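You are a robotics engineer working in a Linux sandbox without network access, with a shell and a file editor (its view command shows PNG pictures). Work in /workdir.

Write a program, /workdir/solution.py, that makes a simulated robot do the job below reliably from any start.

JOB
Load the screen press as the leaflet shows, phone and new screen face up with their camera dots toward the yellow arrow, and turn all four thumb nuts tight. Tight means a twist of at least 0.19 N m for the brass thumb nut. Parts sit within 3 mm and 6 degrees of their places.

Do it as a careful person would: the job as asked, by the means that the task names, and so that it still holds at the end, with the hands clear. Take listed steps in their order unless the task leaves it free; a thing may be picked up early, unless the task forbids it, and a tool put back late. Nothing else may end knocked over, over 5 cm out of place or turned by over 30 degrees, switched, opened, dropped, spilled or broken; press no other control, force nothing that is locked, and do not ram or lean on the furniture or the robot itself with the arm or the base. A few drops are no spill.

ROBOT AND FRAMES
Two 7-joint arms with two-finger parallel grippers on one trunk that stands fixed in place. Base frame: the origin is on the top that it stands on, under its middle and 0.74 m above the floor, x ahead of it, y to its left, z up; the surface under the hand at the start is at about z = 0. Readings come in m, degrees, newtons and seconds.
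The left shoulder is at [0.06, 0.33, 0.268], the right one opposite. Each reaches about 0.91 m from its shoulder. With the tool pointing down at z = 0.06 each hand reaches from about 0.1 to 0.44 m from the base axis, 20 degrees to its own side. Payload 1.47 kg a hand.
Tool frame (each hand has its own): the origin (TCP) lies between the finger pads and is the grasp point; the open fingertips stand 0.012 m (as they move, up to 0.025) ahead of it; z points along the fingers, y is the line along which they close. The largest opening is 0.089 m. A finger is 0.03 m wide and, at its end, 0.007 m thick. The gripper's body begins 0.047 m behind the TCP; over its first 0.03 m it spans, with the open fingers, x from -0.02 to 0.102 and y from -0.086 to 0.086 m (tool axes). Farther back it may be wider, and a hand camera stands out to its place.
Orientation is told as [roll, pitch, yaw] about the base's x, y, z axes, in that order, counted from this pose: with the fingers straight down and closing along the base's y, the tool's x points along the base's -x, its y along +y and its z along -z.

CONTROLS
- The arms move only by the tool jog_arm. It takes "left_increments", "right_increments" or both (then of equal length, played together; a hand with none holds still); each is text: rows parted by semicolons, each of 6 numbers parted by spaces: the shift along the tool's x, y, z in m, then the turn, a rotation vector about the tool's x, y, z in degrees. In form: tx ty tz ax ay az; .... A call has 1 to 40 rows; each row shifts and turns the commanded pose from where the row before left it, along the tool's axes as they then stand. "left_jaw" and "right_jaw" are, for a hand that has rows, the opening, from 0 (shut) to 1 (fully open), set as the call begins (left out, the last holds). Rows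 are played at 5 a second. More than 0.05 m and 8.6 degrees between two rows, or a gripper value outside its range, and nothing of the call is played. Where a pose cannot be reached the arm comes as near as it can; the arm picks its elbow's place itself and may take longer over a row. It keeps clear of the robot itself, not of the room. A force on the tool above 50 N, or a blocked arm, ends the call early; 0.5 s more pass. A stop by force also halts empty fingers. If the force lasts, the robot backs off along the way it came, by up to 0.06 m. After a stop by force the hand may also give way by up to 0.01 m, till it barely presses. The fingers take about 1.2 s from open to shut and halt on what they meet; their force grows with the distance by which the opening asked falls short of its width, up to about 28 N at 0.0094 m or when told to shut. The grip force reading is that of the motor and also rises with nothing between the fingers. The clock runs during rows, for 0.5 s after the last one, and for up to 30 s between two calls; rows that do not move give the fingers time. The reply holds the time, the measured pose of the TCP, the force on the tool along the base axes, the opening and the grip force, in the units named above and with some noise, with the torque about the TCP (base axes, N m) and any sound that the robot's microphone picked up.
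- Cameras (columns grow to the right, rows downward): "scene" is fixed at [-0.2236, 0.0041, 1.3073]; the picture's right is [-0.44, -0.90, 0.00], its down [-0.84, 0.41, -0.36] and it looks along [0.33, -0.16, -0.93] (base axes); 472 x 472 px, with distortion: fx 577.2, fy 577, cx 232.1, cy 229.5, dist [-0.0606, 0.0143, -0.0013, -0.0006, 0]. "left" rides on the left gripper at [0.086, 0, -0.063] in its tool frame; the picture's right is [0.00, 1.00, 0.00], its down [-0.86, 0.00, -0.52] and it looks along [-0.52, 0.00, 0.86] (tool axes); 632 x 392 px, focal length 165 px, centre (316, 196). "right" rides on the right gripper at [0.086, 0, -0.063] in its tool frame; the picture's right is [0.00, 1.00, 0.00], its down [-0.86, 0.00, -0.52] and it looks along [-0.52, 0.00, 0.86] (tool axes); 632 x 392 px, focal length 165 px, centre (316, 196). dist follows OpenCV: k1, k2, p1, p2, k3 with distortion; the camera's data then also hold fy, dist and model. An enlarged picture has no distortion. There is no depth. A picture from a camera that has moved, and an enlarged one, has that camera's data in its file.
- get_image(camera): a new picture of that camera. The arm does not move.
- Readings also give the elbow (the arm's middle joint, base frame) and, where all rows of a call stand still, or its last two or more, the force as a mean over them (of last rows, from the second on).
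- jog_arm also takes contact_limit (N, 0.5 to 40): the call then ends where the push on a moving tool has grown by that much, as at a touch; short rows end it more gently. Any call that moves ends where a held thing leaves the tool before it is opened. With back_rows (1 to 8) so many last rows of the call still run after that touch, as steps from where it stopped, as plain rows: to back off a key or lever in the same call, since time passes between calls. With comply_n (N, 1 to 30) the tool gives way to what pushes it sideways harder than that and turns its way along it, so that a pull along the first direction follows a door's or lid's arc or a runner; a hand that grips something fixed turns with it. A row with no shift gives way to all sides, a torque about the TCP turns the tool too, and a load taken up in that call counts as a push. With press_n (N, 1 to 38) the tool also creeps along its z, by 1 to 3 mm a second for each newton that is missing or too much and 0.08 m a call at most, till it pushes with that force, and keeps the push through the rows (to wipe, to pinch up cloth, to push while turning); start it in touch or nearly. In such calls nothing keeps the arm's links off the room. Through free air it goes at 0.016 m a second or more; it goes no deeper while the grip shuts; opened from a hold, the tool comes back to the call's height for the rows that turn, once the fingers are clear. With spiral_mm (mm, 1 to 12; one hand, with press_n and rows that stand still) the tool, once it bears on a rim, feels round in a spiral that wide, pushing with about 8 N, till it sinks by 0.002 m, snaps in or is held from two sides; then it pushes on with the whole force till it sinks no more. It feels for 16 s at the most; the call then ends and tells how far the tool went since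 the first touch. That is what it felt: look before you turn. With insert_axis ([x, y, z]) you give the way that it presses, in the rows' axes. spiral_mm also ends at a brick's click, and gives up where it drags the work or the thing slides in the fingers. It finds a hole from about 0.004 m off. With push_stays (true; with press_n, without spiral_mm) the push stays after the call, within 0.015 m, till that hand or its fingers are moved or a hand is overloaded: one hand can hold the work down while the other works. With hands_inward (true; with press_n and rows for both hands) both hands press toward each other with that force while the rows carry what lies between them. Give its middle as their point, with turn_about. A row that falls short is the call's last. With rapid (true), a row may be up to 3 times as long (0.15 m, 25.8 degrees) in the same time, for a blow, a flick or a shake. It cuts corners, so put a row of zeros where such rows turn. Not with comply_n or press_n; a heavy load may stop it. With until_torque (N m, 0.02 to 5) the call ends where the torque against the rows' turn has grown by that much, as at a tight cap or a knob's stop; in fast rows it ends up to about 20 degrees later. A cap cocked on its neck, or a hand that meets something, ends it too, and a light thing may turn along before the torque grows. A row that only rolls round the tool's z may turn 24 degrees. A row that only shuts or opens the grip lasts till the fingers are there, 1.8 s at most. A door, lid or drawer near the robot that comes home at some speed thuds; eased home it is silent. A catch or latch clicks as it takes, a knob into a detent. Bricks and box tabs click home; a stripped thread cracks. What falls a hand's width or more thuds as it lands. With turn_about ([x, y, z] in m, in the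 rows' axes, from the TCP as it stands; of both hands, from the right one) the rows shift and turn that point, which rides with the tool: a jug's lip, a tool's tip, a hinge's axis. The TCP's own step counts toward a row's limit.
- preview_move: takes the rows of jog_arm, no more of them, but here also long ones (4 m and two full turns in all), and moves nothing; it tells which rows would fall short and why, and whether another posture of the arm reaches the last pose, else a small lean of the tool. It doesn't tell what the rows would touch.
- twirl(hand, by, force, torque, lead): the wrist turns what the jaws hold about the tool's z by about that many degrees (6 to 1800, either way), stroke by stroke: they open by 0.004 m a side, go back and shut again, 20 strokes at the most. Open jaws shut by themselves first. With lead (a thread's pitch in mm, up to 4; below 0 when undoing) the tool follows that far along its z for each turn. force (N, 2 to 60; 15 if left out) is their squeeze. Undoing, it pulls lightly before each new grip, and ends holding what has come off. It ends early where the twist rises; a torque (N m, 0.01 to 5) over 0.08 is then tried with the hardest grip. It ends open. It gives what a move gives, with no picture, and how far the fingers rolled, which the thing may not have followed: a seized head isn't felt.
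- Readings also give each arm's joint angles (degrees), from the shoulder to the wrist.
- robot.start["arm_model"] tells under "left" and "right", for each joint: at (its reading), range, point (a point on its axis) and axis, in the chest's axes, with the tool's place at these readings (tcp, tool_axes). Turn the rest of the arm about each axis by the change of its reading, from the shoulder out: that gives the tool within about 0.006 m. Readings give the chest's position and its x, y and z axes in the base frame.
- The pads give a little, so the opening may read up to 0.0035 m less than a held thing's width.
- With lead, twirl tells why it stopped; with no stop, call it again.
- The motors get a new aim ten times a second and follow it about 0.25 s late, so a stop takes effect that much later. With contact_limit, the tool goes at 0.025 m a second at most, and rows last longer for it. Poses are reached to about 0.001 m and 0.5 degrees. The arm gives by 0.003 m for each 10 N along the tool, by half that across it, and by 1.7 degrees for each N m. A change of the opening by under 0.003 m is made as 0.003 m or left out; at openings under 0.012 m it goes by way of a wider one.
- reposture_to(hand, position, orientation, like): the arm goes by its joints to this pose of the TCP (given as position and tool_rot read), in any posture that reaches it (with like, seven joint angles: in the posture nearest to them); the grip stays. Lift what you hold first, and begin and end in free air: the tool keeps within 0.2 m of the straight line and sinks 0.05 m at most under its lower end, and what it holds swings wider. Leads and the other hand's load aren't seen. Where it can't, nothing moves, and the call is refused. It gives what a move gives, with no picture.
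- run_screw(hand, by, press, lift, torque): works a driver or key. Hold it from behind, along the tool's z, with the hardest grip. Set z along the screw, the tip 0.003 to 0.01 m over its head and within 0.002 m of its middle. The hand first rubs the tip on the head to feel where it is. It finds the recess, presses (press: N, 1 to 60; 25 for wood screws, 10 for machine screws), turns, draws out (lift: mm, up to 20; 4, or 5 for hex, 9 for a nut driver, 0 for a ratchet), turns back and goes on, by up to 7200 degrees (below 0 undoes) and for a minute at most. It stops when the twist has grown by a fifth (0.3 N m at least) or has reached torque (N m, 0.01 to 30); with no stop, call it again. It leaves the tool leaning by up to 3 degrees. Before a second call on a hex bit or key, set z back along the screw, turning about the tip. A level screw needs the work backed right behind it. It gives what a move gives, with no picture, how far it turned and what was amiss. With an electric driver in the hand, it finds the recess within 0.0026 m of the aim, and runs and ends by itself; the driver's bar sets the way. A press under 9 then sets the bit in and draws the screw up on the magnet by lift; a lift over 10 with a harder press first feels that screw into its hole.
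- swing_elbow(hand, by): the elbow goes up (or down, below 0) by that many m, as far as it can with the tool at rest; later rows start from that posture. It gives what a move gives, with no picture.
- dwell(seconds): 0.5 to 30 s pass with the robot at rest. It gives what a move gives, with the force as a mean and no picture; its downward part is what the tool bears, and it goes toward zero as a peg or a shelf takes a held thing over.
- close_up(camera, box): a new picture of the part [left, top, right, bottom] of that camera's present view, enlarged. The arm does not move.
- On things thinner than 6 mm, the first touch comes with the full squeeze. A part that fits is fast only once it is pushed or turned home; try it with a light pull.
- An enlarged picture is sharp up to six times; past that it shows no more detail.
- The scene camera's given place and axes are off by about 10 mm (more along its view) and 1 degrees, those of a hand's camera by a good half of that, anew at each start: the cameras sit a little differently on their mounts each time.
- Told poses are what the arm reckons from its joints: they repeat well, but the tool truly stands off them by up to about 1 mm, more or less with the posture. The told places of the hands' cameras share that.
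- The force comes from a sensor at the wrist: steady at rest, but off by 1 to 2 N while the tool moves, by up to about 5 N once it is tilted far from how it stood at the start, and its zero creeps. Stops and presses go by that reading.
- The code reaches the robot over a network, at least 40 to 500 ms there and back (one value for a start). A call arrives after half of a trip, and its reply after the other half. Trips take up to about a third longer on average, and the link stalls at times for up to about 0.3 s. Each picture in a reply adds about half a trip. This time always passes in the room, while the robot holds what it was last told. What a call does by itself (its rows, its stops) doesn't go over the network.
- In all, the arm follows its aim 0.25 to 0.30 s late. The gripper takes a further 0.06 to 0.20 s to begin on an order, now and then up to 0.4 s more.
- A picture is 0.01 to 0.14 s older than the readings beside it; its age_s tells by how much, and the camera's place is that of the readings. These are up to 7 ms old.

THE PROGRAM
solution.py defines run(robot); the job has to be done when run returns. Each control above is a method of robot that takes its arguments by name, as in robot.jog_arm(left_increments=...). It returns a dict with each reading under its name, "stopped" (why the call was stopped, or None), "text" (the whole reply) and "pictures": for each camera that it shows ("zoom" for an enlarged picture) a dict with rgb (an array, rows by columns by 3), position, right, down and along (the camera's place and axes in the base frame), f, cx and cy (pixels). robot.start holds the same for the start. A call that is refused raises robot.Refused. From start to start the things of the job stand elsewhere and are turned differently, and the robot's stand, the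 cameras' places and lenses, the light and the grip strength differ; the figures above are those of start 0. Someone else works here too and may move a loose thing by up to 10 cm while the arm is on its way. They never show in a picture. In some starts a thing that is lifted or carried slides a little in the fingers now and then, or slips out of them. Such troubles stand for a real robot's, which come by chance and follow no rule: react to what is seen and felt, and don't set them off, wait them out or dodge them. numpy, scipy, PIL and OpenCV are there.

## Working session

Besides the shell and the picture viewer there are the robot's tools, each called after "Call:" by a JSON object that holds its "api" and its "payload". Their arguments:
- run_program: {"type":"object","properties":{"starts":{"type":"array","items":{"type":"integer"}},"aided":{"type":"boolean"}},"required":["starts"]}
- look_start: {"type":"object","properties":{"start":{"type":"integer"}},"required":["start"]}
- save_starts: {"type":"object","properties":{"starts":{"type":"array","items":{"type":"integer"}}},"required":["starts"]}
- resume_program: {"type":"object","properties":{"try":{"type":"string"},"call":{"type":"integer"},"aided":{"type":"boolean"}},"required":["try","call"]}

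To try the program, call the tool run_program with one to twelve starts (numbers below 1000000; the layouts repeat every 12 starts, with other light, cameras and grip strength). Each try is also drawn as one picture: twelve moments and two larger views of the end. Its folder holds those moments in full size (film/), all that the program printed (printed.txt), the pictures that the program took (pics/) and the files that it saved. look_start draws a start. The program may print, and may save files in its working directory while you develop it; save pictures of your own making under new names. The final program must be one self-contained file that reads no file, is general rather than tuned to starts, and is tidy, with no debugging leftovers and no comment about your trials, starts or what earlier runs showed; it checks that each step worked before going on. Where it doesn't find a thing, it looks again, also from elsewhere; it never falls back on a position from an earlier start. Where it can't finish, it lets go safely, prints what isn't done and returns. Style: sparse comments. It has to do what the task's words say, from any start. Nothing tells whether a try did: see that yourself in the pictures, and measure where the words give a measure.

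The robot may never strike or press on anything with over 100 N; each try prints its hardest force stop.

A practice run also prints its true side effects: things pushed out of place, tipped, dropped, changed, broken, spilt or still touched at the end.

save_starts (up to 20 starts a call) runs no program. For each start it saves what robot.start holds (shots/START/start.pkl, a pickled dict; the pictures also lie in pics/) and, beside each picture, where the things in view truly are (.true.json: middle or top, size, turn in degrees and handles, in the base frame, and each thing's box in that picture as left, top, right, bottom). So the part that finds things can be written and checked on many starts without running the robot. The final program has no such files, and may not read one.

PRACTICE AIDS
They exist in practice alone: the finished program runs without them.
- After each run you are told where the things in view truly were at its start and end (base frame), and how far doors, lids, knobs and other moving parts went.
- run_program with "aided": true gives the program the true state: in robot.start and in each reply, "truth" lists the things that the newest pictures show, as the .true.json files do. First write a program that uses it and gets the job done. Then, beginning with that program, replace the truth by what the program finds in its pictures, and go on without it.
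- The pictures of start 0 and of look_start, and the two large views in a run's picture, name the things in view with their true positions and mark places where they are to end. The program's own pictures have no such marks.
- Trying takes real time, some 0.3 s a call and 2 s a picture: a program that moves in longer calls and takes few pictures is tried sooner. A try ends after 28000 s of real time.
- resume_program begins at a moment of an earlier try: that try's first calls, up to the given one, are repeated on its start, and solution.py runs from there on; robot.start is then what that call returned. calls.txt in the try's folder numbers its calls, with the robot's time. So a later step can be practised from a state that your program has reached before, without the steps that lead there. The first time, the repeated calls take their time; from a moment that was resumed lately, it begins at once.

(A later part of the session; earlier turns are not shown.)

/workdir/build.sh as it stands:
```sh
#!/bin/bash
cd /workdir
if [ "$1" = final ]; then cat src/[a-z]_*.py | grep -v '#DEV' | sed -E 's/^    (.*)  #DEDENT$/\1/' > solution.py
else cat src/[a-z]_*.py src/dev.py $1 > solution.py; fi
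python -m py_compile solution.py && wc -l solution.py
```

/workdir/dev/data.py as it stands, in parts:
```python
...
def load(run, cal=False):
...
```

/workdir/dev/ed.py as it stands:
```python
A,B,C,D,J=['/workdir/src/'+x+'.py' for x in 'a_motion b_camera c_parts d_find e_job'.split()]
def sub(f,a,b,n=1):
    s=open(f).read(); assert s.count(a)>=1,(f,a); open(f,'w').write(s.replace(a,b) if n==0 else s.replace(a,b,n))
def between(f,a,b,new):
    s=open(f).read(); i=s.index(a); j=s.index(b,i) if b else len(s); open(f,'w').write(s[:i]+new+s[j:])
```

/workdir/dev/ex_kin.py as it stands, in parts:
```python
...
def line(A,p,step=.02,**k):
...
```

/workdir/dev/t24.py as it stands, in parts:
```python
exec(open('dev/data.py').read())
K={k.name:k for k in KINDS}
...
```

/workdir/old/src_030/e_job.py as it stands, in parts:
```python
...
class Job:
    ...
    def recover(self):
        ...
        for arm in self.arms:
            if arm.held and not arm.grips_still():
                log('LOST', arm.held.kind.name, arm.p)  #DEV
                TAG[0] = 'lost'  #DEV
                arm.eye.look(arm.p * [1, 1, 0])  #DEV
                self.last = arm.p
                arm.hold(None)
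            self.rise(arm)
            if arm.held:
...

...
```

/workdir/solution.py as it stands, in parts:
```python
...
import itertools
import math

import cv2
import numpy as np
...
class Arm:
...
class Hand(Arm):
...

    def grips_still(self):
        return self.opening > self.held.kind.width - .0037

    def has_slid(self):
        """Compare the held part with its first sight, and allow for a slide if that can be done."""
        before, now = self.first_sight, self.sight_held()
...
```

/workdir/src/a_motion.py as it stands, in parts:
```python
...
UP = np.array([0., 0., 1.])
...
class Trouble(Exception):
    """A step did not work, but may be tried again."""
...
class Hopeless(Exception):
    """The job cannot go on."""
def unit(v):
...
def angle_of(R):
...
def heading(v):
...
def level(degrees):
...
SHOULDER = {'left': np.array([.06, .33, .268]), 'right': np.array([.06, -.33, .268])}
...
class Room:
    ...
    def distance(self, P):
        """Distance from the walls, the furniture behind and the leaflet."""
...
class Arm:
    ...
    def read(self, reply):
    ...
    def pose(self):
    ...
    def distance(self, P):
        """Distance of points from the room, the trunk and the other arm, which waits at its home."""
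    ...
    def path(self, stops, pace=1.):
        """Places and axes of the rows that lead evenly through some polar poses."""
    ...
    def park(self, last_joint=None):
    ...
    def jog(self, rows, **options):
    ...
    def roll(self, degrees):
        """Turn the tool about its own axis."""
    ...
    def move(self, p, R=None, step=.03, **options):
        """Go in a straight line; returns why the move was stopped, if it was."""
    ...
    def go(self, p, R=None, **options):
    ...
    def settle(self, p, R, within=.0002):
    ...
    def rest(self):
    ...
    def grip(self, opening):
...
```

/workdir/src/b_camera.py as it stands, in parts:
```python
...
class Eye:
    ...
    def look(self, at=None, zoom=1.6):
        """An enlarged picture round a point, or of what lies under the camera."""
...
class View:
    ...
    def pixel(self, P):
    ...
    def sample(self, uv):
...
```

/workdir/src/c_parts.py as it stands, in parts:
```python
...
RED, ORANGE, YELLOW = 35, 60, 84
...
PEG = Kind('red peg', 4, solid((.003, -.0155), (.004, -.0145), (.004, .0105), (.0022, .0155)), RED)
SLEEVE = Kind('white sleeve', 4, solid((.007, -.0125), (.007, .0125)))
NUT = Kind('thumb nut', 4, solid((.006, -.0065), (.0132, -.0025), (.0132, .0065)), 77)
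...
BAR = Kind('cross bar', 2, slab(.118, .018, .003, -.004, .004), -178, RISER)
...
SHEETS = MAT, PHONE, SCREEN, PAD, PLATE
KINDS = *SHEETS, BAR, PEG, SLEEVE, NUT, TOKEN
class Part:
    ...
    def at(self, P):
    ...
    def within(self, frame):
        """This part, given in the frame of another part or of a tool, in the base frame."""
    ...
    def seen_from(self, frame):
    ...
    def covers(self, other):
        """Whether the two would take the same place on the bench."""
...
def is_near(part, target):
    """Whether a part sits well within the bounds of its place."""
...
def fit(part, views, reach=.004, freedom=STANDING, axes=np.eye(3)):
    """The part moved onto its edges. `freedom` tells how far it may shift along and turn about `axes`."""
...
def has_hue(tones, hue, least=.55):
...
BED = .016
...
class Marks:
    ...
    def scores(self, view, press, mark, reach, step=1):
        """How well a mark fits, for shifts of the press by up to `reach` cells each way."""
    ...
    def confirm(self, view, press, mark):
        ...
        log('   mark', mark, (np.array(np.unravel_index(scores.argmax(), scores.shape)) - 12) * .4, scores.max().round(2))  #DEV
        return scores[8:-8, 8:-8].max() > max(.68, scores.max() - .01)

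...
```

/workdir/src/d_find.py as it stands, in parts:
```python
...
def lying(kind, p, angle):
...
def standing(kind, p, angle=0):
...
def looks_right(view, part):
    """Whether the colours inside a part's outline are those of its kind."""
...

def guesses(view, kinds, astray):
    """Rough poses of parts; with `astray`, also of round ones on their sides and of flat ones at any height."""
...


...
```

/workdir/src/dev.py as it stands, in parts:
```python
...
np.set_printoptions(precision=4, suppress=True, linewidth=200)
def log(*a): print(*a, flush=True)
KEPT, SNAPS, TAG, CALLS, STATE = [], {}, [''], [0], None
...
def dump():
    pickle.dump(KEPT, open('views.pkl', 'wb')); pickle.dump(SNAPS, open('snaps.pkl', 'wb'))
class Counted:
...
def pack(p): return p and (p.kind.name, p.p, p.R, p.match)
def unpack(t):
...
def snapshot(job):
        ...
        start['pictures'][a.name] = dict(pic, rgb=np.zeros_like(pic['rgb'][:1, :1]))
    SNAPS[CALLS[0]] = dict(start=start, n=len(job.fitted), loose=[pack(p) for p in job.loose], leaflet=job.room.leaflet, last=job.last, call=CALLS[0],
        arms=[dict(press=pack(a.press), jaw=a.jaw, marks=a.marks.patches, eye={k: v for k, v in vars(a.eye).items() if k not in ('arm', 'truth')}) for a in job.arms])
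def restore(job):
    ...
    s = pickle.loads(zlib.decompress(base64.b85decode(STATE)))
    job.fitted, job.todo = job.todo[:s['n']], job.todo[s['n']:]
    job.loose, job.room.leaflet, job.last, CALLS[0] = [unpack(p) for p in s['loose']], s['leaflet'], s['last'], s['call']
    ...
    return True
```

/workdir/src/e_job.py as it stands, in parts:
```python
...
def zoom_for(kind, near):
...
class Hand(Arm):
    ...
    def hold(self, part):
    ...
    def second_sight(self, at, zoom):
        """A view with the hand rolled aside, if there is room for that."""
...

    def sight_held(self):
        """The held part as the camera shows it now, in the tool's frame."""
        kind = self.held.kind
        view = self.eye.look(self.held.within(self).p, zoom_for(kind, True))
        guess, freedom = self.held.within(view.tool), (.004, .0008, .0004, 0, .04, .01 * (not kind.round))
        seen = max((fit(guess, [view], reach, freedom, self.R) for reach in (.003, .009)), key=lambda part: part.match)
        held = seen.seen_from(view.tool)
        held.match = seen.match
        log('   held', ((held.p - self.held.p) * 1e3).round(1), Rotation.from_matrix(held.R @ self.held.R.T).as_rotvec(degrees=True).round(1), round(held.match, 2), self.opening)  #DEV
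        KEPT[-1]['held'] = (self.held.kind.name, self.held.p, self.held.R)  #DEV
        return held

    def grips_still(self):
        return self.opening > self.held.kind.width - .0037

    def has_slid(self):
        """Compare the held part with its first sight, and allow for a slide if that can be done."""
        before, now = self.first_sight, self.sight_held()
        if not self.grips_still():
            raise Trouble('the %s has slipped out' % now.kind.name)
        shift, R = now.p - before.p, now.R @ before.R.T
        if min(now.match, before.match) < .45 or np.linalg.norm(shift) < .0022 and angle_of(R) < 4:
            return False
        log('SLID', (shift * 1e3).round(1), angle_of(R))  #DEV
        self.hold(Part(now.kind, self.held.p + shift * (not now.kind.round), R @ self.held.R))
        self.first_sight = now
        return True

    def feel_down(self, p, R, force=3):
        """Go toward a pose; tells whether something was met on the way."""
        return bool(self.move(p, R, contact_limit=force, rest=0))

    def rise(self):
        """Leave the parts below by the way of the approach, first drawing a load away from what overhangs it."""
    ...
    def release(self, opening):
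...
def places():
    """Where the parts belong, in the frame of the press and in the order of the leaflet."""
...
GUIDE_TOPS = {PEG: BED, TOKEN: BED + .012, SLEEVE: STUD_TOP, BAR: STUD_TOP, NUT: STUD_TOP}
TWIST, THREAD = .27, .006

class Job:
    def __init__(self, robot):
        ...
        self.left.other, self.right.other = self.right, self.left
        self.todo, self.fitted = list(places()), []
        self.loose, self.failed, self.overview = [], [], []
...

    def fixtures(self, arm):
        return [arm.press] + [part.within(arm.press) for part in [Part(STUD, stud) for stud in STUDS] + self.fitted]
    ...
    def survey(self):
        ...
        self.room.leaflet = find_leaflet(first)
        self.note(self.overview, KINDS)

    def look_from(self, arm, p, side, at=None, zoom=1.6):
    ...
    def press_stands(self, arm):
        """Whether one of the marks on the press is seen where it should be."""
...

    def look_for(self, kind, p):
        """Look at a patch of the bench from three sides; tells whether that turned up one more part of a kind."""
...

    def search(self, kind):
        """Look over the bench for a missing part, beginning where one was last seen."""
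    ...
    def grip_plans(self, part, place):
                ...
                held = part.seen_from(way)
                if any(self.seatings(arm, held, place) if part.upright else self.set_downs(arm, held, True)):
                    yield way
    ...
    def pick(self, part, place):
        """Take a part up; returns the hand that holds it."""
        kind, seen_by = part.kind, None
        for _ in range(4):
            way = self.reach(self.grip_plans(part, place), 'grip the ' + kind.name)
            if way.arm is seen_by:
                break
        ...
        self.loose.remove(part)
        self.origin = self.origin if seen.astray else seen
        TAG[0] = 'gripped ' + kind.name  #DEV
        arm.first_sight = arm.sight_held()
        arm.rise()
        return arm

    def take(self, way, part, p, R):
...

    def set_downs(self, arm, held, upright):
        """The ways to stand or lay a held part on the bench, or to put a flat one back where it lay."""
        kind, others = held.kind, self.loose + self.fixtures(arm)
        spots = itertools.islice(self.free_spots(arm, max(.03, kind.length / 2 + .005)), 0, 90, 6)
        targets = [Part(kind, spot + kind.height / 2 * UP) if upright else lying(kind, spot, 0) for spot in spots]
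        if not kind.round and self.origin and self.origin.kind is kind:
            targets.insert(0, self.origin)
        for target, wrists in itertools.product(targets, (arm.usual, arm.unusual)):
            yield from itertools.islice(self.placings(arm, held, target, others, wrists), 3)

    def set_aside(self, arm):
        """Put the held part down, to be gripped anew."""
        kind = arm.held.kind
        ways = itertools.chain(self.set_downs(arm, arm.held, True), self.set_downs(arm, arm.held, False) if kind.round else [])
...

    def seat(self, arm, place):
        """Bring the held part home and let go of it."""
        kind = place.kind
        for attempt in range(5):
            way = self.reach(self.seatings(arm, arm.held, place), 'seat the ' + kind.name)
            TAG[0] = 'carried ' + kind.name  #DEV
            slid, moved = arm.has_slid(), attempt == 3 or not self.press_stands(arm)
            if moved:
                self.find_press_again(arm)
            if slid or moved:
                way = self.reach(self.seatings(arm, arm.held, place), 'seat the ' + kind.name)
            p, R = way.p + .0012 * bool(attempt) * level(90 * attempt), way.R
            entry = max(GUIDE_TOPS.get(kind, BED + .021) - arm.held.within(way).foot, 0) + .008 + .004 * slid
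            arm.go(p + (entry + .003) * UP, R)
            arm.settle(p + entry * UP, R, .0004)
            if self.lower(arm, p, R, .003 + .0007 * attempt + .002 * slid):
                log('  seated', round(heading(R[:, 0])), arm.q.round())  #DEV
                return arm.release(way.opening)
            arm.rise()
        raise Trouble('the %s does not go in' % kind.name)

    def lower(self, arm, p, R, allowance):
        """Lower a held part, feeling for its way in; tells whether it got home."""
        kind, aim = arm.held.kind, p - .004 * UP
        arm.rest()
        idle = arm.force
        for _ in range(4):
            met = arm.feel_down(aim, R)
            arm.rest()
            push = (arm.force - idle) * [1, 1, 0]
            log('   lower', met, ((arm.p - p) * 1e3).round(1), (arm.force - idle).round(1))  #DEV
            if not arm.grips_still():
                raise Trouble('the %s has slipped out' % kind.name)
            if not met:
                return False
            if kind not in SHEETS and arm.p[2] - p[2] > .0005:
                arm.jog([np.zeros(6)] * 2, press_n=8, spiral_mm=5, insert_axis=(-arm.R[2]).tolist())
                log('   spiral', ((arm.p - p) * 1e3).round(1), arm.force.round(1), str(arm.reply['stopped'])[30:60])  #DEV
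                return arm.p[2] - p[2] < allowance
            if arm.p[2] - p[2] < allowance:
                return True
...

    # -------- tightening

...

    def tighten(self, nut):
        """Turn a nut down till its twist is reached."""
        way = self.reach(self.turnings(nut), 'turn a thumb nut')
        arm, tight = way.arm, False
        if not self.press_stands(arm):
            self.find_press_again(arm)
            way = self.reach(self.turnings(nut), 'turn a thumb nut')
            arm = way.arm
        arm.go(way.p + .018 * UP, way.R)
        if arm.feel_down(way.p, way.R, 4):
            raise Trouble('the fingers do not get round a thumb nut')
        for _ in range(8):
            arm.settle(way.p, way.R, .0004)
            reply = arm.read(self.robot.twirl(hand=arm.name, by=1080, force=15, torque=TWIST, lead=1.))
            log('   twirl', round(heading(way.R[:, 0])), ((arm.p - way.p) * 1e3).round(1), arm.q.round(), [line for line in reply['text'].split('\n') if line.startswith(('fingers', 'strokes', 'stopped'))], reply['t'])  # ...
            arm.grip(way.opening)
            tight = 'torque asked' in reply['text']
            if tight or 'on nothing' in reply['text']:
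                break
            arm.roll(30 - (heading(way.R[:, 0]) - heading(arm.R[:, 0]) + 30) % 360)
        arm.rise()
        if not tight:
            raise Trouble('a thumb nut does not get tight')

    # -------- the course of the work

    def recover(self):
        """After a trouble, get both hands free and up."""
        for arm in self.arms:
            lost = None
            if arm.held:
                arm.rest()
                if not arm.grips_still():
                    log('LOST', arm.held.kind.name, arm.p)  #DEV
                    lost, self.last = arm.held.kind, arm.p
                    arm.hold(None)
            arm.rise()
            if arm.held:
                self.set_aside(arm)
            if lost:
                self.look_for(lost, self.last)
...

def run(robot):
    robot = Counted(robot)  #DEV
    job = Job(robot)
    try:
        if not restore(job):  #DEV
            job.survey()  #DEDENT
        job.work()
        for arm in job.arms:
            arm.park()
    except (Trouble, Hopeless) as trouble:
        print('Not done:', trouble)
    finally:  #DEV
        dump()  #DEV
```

```bash
cd /workdir && cp -r src old/src_032 && python - <<'E'
import sys; sys.path.insert(0,'dev')
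from ed import *
between(J, "    def sight_held(self):", "    def feel_down", '''    def sight_held(self):
        """The held part as the camera shows it now, in the tool's frame."""
        kind = self.held.kind
        view = self.eye.look(self.held.within(self).p, zoom_for(kind, True))
        guess = self.held.within(view.tool)
        seen = max((fit(Part(kind, guess.p - sag * UP, guess.R), [view], reach, (.004, .0008, .004, 0, .04, .01), self.R)
                    for reach, sag in ((.003, 0), (.003, .003), (.003, .006), (.009, 0))), key=lambda part: part.match)
        held = seen.seen_from(view.tool)
        held.match = seen.match
        log('   held', ((held.p - self.held.p) * 1e3).round(1), Rotation.from_matrix(held.R @ self.held.R.T).as_rotvec(degrees=True).round(1), round(held.match, 2), self.opening)  #DEV
        KEPT[-1]['held'] = (self.held.kind.name, self.held.p, self.held.R)  #DEV
        return held

    def check_grip(self):
        if self.opening < self.held.kind.width - .0037:
            raise Trouble('the %s has slipped out' % self.held.kind.name)

    def has_slid(self):
        """Compare a flat part with its first sight, and allow for a slide along its length."""
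        if self.held.kind.round:
            return False
        before, now = self.first_sight, self.sight_held()
        shift = (now.p - before.p) @ self.held.R[:, 0]
        if min(now.match, before.match) < .55 or abs(shift) < .002:
            return False
        log('SLID', (shift * 1e3).round(1))  #DEV
        self.hold(Part(now.kind, self.held.at([shift, 0, 0]), self.held.R))
        self.first_sight = now
        return True

''')
sub(J, "TWIST, THREAD = .27, .006", "TWIST, THREAD, SLIDE = .27, .006, .007")
between(J, "        self.todo, self.fitted = list", "    def fixtures", '''        self.places, self.fitted = list(places()), []
        self.loose, self.rests, self.failed, self.overview = [], [], [], []
        self.last, self.in_doubt = np.array([.3, -.5, 0]), False

    @property
    def todo(self):
        return [place for place in self.places if place not in self.fitted]

    @property
    def nearest(self):
        """The hand that is nearer to the press."""
        return min(self.arms, key=lambda arm: np.linalg.norm(arm.p - arm.press.p))

''')
sub(J, "        self.note(self.overview, KINDS)\n", "        self.rests = [part for part in self.note(self.overview, KINDS) if not part.kind.round]\n        return True\n")
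sub(J, "if any(self.seatings(arm, held, place) if part.upright else self.set_downs(arm, held, True)):", "if any(self.seatings(arm, held, place) if place and part.upright else self.set_downs(arm, held, True)):")
sub(J, '''        self.origin = self.origin if seen.astray else seen
        TAG[0] = 'gripped ' + kind.name  #DEV
        arm.first_sight = arm.sight_held()
''', '''        TAG[0] = 'gripped ' + kind.name  #DEV
        if not kind.round:
            arm.first_sight = arm.sight_held()
            self.rests = [seen if rest.covers(seen) and not seen.astray else rest for rest in self.rests]
''')
sub(J, '''        kind, seen_by = part.kind, None
''', '''        kind, seen_by = part.kind, None
        self.last, part.tries = part.p, part.tries + 1
        log(kind.name, part.p.round(3), part.R[:, 2].round(2), round(part.match, 2), 'call', CALLS[0])  #DEV
''')
between(J, "    def set_downs(self", "    def set_aside", '''    def set_downs(self, arm, held, upright):
        """The ways to put a held part on a free rest of its size, or to stand or lay it on the bench."""
        kind, others = held.kind, self.loose + self.fixtures(arm)
        rests = [standing(kind, rest.p, heading(rest.R[:, 0]) + angle) for rest in self.rests for angle in (0, 180)
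                 if abs(rest.kind.width - kind.width) < .001 and not any(rest.covers(part) for part in self.loose)]
        rests.sort(key=lambda rest: np.linalg.norm(rest.p - SHOULDER[arm.name]) + 2 * np.linalg.norm(rest.p - arm.press.p))
        spots = itertools.islice(self.free_spots(arm, max(.03, kind.length / 2 + .005)), 0, 90, 6)
        spots = (Part(kind, spot + kind.height / 2 * UP) if upright else lying(kind, spot, 0) for spot in spots)
        for target in itertools.chain(rests, spots):
            for wrists in arm.usual, arm.unusual:
                yield from itertools.islice(self.placings(arm, held, target, others, wrists), 3)

''')
between(J, "    def seat(self", "    # -------- tightening", '''    def seat(self, arm, place):
        """Bring the held part home and let go of it."""
        kind = place.kind
        for attempt in range(3):
            way = self.reach(self.seatings(arm, arm.held, place), 'seat the ' + kind.name)
            TAG[0] = 'carried ' + kind.name  #DEV
            slid, moved = arm.has_slid(), not self.press_stands(arm)
            if moved:
                self.find_press_again(arm)
            if slid or moved:
                way = self.reach(self.seatings(arm, arm.held, place), 'seat the ' + kind.name)
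            p, R = way.p + .0012 * bool(attempt) * level(180 * attempt + 45), way.R
            entry = max(GUIDE_TOPS.get(kind, BED + .021) - arm.held.within(way).foot, 0) + SLIDE + .002
            arm.go(p + (entry + .003) * UP, R)
            arm.settle(p + entry * UP, R, .0004)
            if self.lower(arm, p, R):
                log('  seated', round(heading(R[:, 0])), arm.q.round())  #DEV
                return arm.release(way.opening)
            arm.rise()
        raise Trouble('the %s does not go in' % kind.name)

    def lower(self, arm, p, R):
        """Lower a held part, feeling for its way in; tells whether it got home, given that it may have slid."""
        kind, aim = arm.held.kind, p - .004 * UP
        arm.rest()
        idle = arm.force
        for _ in range(4):
            met = arm.feel_down(aim, R)
            arm.rest()
            push = (arm.force - idle) * [1, 1, 0]
            log('   lower', met, ((arm.p - p) * 1e3).round(1), (arm.force - idle).round(1))  #DEV
            arm.check_grip()
            if met and kind not in SHEETS and arm.p[2] - p[2] > .0005:
                arm.jog([np.zeros(6)] * 2, press_n=8, spiral_mm=5, insert_axis=(-arm.R[2]).tolist())
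                log('   spiral', ((arm.p - p) * 1e3).round(1), arm.force.round(1), str(arm.reply['stopped'])[30:60])  #DEV
                break
            if arm.p[2] - p[2] < .003 or np.linalg.norm(push) < .6:
                break
            aim[:2] = arm.p[:2] + .0008 * unit(push)[:2]
            arm.move(np.r_[aim[:2], arm.p[2] + .001], R)
        return arm.p[2] - p[2] < SLIDE

    # -------- checking

    def sits(self, arm, place, lift=0.):
        """Whether the camera shows a part in its place, or `lift` above it."""
        target = place.within(arm.press)
        target.p[2] += lift
        TAG[0] = 'check ' + place.kind.name  #DEV
        views = [arm.eye.look(target.p, zoom_for(place.kind, False))]
        return is_shown(target, views) or is_shown(target, views + arm.second_sight(target.p, zoom_for(place.kind, False)))

    def audit(self):
        """Look whether the fitted parts are still in. What is not has to be done again, and the layers after it too."""
        arm = self.nearest
        self.find_press_again(arm)
        TAG[0] = 'audit'  #DEV
        views = [view for side in heading(arm.press.R[:, 0]) + np.array([180, 270, 0, 90])
                 for view in self.look_round(arm, arm.press.p, side, .13, (.05, .025, 0))]
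        kinds = [place.kind for place in self.fitted]
        layers = [place for place in self.places if place in self.fitted and place.kind in SHEETS]
        showing = [place for place in self.fitted if place.kind is (BAR if BAR in kinds else SLEEVE)]
        showing += [] if BAR in kinds else layers[-1:]
        out = [place for place in showing if not any(is_shown(place.within(arm.press), [view]) for view in views)]
        out += [place for place in self.fitted if place.kind is PEG and not peg_shows(place.within(arm.press), views)]
        if SLEEVE not in kinds and any(place.kind is PEG for place in out):
            self.loose += [place.within(arm.press) for place in layers if place not in out]
            out += layers
        log('AUDIT', len(views), [(place.kind.name, place.p.round(3)) for place in out])  #DEV
        self.fitted = [place for place in self.fitted if place not in out]
        self.last, self.in_doubt = arm.press.p, False
        for kind in {place.kind for place in out} - {part.kind for part in self.loose}:
            self.look_for(kind, arm.press.p)

''')
between(J, "    def tighten(self", "def run(robot)", '''    def tighten(self, nut):
        """Turn a nut down till its twist is reached; returns how far it has turned."""
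        way = self.reach(self.turnings(nut), 'turn a thumb nut')
        if not self.press_stands(way.arm):
            self.find_press_again(way.arm)
            way = self.reach(self.turnings(nut), 'turn a thumb nut')
        arm, turned = way.arm, 0
        arm.go(way.p + .018 * UP, way.R)
        if arm.feel_down(way.p, way.R, 4):
            raise Trouble('the fingers do not get round a thumb nut')
        for _ in range(8):
            arm.settle(way.p, way.R, .0004)
            reply = arm.read(self.robot.twirl(hand=arm.name, by=1080, force=15, torque=TWIST, lead=1.))
            log('   twirl', round(heading(way.R[:, 0])), ((arm.p - way.p) * 1e3).round(1), arm.q.round(), [line for line in reply['text'].split('\\n') if line.startswith(('fingers', 'strokes', 'stopped'))], reply['t'], reply.get('fingers rolled'))  #DEV
            turned += float(reply.get('fingers rolled', 0))
            arm.grip(way.opening)
            if 'torque asked' in reply['text']:
                arm.rise()
                if not self.sits(arm, nut):
                    raise Trouble('a thumb nut stops short of its bar')
                return turned
            if 'on nothing' in reply['text']:
                break
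            arm.roll(30 - (heading(way.R[:, 0]) - heading(arm.R[:, 0]) + 30) % 360)
        raise Trouble('a thumb nut does not get tight')

    def tighten_all(self):
        """Go round the nuts till none gives any more, since tightening one may ease another."""
        nuts, firm = [place for place in self.places if place.kind is NUT], 1
        for nut in nuts * 4:
            firm = firm + 1 if self.persist(self.tighten, nut) < 45 else 1
            if firm == len(nuts):
                return
        raise Hopeless('the thumb nuts do not stay tight')

    # -------- the course of the work

    def recover(self):
        """After a trouble, get both hands free and up, and look for what has been dropped."""
        for arm in self.arms:
            self.in_doubt |= bool(self.fitted) and arm.press.distance(arm.p * [1, 1, 0]) < .07
            if arm.held:
                kind, self.last = arm.held.kind, arm.p
                try:
                    arm.rest()
                    arm.check_grip()
                except Trouble:
                    log('LOST', arm.held.kind.name, arm.p)  #DEV
                    arm.hold(None)
                    arm.rise()
                    self.look_for(kind, self.last)
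            arm.rise()
            if arm.held:
                self.set_aside(arm)

    def persist(self, step, *arguments):
        """Try a step till it has worked; returns its result."""
        trouble = None
        for _ in range(10):
            try:
                if trouble:
                    self.recover()
                return step(*arguments)
            except (Trouble, self.robot.Refused) as error:
                log('TROUBLE', error)  #DEV
                trouble = error
        raise Hopeless(trouble)

    def fit_part(self, place):
        """Fetch a part and bring it to a place, or to where it can be gripped better."""
        kind = place.kind
        parts = [part for part in self.loose if part.kind is kind]
        part = min(parts, key=lambda part: part.tries // 3 + (part.match < .62) - part.astray / 2 + part.p[1] / 10)
        arm = self.pick(part, place)
        if not any(self.seatings(arm, arm.held, place)):
            return self.set_aside(arm)
        self.seat(arm, place)
        self.last = place.within(arm.press).p
        if not self.sits(arm, place, THREAD * (kind is NUT)):
            self.in_doubt = True
            return self.look_for(kind, self.last)
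        self.enter(place)

    def enter(self, place):
        if place.kind is NUT:
            self.persist(self.tighten, place)
        self.fitted.append(place)
        self.failed = []
        if place is self.places[-2]:
            self.tighten_all()

    def advance(self):
        """Do the one thing that is due next."""
        place, press = self.todo[0], self.right.press
        target = place.within(press)
        target.p[2] += THREAD * (place.kind is NUT)
        self.loose = [part for part in self.loose if part.tries < 6]
        there = [part for part in self.loose if part.kind is place.kind and is_near(part, target)]
        strays = [part for part in self.loose if press.distance(part.p * [1, 1, 0]) < .001
                  and (self.in_doubt or part.kind is not place.kind)]
        if there:
            self.loose.remove(there[0])
            self.enter(place)
        elif strays:
            self.set_aside(self.pick(max(strays, key=lambda part: part.p[2]), None))
        elif self.in_doubt:
            self.audit()
        elif not any(part.kind is place.kind for part in self.loose):
            self.failed = []
            self.search(place.kind)
        else:
            self.fit_part(place)

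    def work(self):
        if not restore(self):  #DEV
            self.persist(self.survey)  #DEDENT
        for _ in range(4 * len(self.places)):
            snapshot(self)  #DEV
            self.persist(self.advance)
            if not self.todo:
                return
        raise Hopeless('the work makes no headway')

    def stand_clear(self):
        """Put down what is still held, and take the hands away."""
        for arm in self.arms:
            with contextlib.suppress(Trouble, self.robot.Refused):
                if arm.held:
                    arm.rise()
                    self.set_aside(arm)
            with contextlib.suppress(Trouble, self.robot.Refused):
                if arm.held:
                    arm.feel_down(arm.p * [1, 1, 0], arm.R)
                    arm.release(arm.opening + .01)
                arm.rise()
                arm.park()


''')
between(J, "def run(robot)", None, '''def run(robot):
    robot = Counted(robot)  #DEV
    job = Job(robot)
    try:
        job.work()
    except Hopeless as reason:
        left = collections.Counter(place.kind.name for place in job.todo)
        print('Stopped: %s. Not done: %s.' % (reason, ', '.join('%d x %s' % (n, name) for name, n in left.items())))
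    finally:  #DEV
        dump()  #DEV
    job.stand_clear()
''')
between(J, "    def look_for(self", "    def search", '''    def look_round(self, arm, p, side, height, offsets):
        """A view of a point from one side, with the hand at the first of some offsets that it can take."""
        for offset in offsets:
            view = self.look_from(arm, np.r_[p[:2], height] + offset * level(side), side, p)
            if view:
                return view
        return []

    def look_for(self, kind, p):
        """Look at a patch of the bench from three sides; tells whether that turned up one more part of a kind."""
        arm = self.left if p[1] > -.1 else self.right
        known = sum(part.kind is kind for part in self.loose)
        TAG[0] = 'search ' + kind.name  #DEV
        views = [view for side in heading(p - SHOULDER[arm.name]) + np.array([180, 70, -70])
                 for view in self.look_round(arm, p * [1, 1, 0], side, .18, (-.06, -.01, -.11, .04))]
        if views:
            log('  found', [(part.p.round(3), part.R[:, 2].round(2), round(part.match, 2)) for part in  #DEV
            self.note(views, [kind], True)
            ], 'call', CALLS[0])  #DEV
        return sum(part.kind is kind for part in self.loose) > known

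''')
sub(D, "def guesses(view", '''def is_shown(target, views):
    """Whether the views show a part at a pose."""
    seen = fit(target, views, .004, (.003, .003, .0005 if len(views) == 1 else .0025, 0, 0, .05))
    log('  check', target.kind.name, ((seen.p - target.p) * 1e3).round(1), round(angle_of(seen.R @ target.R.T), 1), round(seen.match, 2), looks_right(views[-1], seen))  #DEV
    return (seen.match > (.5 if target.kind is SLEEVE else .3) and is_near(seen, target)
            and any(looks_right(view, seen) for view in views))


def peg_shows(peg, views):
    """Whether the tip of a peg stands out of its hole."""
    tip = peg.at(np.outer(np.linspace(.009, .0135, 4), UP))
    log('  peg', [(round(heading(view.p - peg.p)), has_hue(view.sample(view.pixel(tip)), RED, .45).sum()) for view in views])  #DEV
    return any(has_hue(view.sample(view.pixel(tip)), RED, .45).all() for view in views
               if np.linalg.norm((view.p - peg.p)[:2]) > .4 * (view.p - peg.p)[2])


def guesses(view''')
sub(C, "max(.68, scores.max() - .01)", "max(.58, scores.max() - .01)")
sub('src/dev.py', "n=len(job.fitted), loose", "n=len(job.fitted), fitted=[job.places.index(p) for p in job.fitted], rests=[pack(p) for p in job.rests], doubt=job.in_doubt, loose")
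sub('src/dev.py', "job.fitted, job.todo = job.todo[:s['n']], job.todo[s['n']:]", "job.fitted, job.rests, job.in_doubt = [job.places[k] for k in s['fitted']], [unpack(p) for p in s['rests']], s['doubt']")
E
grep -n "grips_still\|self.origin\|self.trouble" src/*.py; cat dev/state.py; grep -rn "fingers rolled" runs/032_start48/printed.txt | head -1; python - <<'E'
import pickle
s=pickle.load(open('/workdir/runs/032_start48/snaps.pkl','rb'))
k=list(s)[-1]; print(s[k]['start'].keys())
E
```

```text
import pickle,sys,base64,zlib,cv2,numpy as np
d='/workdir/runs/'+sys.argv[1]; S=pickle.load(open(d+'/snaps.pkl','rb'))
if len(sys.argv)<3: print({c:s['n'] for c,s in S.items()}); sys.exit()
s=S[int(sys.argv[2])]
s['views']=[dict(k,truth=None,rgb=cv2.imencode('.jpg',cv2.imdecode(np.frombuffer(k['rgb'],np.uint8),1))[1].tobytes()) for k in pickle.load(open(d+'/views.pkl','rb')) if k['tag']=='survey']
open('/tmp/state.py','w').write('STATE = %r\n'%base64.b85encode(zlib.compress(pickle.dumps(s))))
211:   twirl 60 [-0.7  0.6 -2.6] [ 85. -17. -36. 160. 163. -35. -25.] ['fingers rolled: 1050.0', 'strokes: 7'] 1202.2
dict_keys(['pictures', 'left_position', 'left_tool_rot', 'left_force', 'left_wrist_torque', 'left_opening', 'left_grasp_force', 'left_joint angles', 'left_elbow', "left joints allow a turn about the tool's z of", 'right_position', 'right_tool_rot', 'right_force', 'right_wrist_torque', 'right_opening', 'right_grasp_force', 'right_joint angles', 'right_elbow', "right joints allow a turn about the tool's z of"])
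```

```bash
cd /workdir && python - <<'E'
import sys; sys.path.insert(0,'dev')
from ed import *
between(J, "    def check_grip(self):", "    def has_slid", '''    def grips_still(self):
        self.rest()
        return self.opening > self.held.kind.width - .0037

''')
sub(J, '''            met = arm.feel_down(aim, R)
            arm.rest()
''', '''            met = arm.feel_down(aim, R)
            if not arm.grips_still():
                raise Trouble('the %s has slipped out' % kind.name)
''')
sub(J, "            arm.check_grip()\n            if met", "            if met")
between(J, "            if arm.held:\n                kind, self.last", "            arm.rise()\n            if arm.held:\n                self.set_aside(arm)\n\n    def persist", '''            if arm.held and not arm.grips_still():
                log('LOST', arm.held.kind.name, arm.p)  #DEV
                kind, self.last = arm.held.kind, arm.p
                arm.hold(None)
                arm.rise()
                self.look_for(kind, self.last)
''')
sub(J, "turned += float(reply.get('fingers rolled', 0))", "turned += sum(map(float, re.findall(r'fingers rolled: (\\S+)', reply['text'])))")
sub(A, "import math\n", "import math\nimport re\n")
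between(J, "        kinds = [place.kind for place in self.fitted]", "        log('AUDIT'", '''        free = not any(place.kind is BAR for place in self.fitted)
        layers = [place for place in self.fitted if place.kind in SHEETS and free]
        out = [place for place in layers[-1:] if not any(is_shown(place.within(arm.press), [view]) for view in views)]
        pegs = [place for place in self.fitted if place.kind is PEG and not peg_shows(place.within(arm.press), views)]
        if pegs and free:
            self.loose += [place.within(arm.press) for place in layers if place not in out]
            out = layers
        out += pegs
''')
sub(J, "Look whether the fitted parts are still in. What is not has to be done again, and the layers after it too.", "Look whether the pegs and the top layer are still in. For a peg that is out, the layers have to come off.")
sub('src/dev.py', "def log(*a): print(*a, flush=True)", '''LOG = []
def log(*a):
    LOG.append(' '.join(map(str, a)))
    if str(a[0]) in ('LOST', 'SLID'): print(*a)''')
sub('src/dev.py', "    pickle.dump(KEPT,", "    open('log.txt', 'w').write('\\n'.join(LOG) + '\\n'); print(collections.Counter(l[8:50] for l in LOG if l.startswith('TROUBLE')))\n    pickle.dump(KEPT,")
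sub('dev/data.py', "printed.txt", "log.txt" , 0)
E
cat > dev/drops.py <<'E'

RNG, DROP, CHANCE = [None], [None], .4
def let_fall(arm):
    jaw = arm.jaw
    log('DROP', arm.held.kind.name, arm.p.round(3), 'call', CALLS[0])
    arm.grip(arm.opening + .008); arm.rest(); arm.grip(jaw)
    arm.reply['stopped'] = 'forced drop'
_pick, _follow, _look_for = Job.pick, Arm.follow, Job.look_for
def pick(self, part, place):
    if RNG[0] is None: RNG[0] = np.random.default_rng(int(self.robot.start['pictures']['scene']['rgb'].sum()))
    arm = _pick(self, part, place)
    if place and not getattr(place, 'dropped', False):
        place.dropped = True
        if RNG[0].random() < CHANCE:
            u = RNG[0].random()
            if u < .3: let_fall(arm); raise Trouble('forced drop')
            DROP[0] = RNG[0].random() if u < .85 else 1.
    return arm
def follow(self, places, axes, rest=1, **o):
    if self.held and DROP[0] is not None and len(places) > 2 and not o and min(p[2] for p in places) > .11:
        n = max(1, round(DROP[0] * len(places))); DROP[0] = None
        _follow(self, places[:n], axes[:n], 0); let_fall(self); return self.reply
    return _follow(self, places, axes, rest, **o)
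def look_for(self, kind, p):
    r = _look_for(self, kind, p)
    T = (self.left if p[1] > -.1 else self.right).eye.truth or []
    log('  truth', [(t['centre'], t['tilt'], t['foot_top_z']) for t in T if kind.name.split()[-1] in t['name'] and np.linalg.norm((t['centre'] - p)[:2]) < .2])
    return r
Job.pick, Arm.follow, Job.look_for = pick, follow, look_for
Job.tighten = lambda self, nut: 0
_search = Job.search
def search(self, kind):
    spots = [np.array([x, y, 0]) for x in (.03, .2, .37) for y in np.arange(-.68, .3, .15)]
    spots.sort(key=lambda p: np.linalg.norm((p - self.last)[:2]))
    if not any(self.look_for(kind, p) for p in [self.last] + spots[:4]):
        log('GIVEN UP', kind.name)
        if kind in SHEETS or kind is BAR: raise Hopeless('no %s is to be found' % kind.name)
        self.places.remove([p for p in self.todo if p.kind is kind][-1])
Job.search = search
Job.tighten_all = lambda self: 0
E
./build.sh dev/drops.py; python -m pyflakes solution.py 2>/dev/null | head
```

```text
1805 solution.py
```

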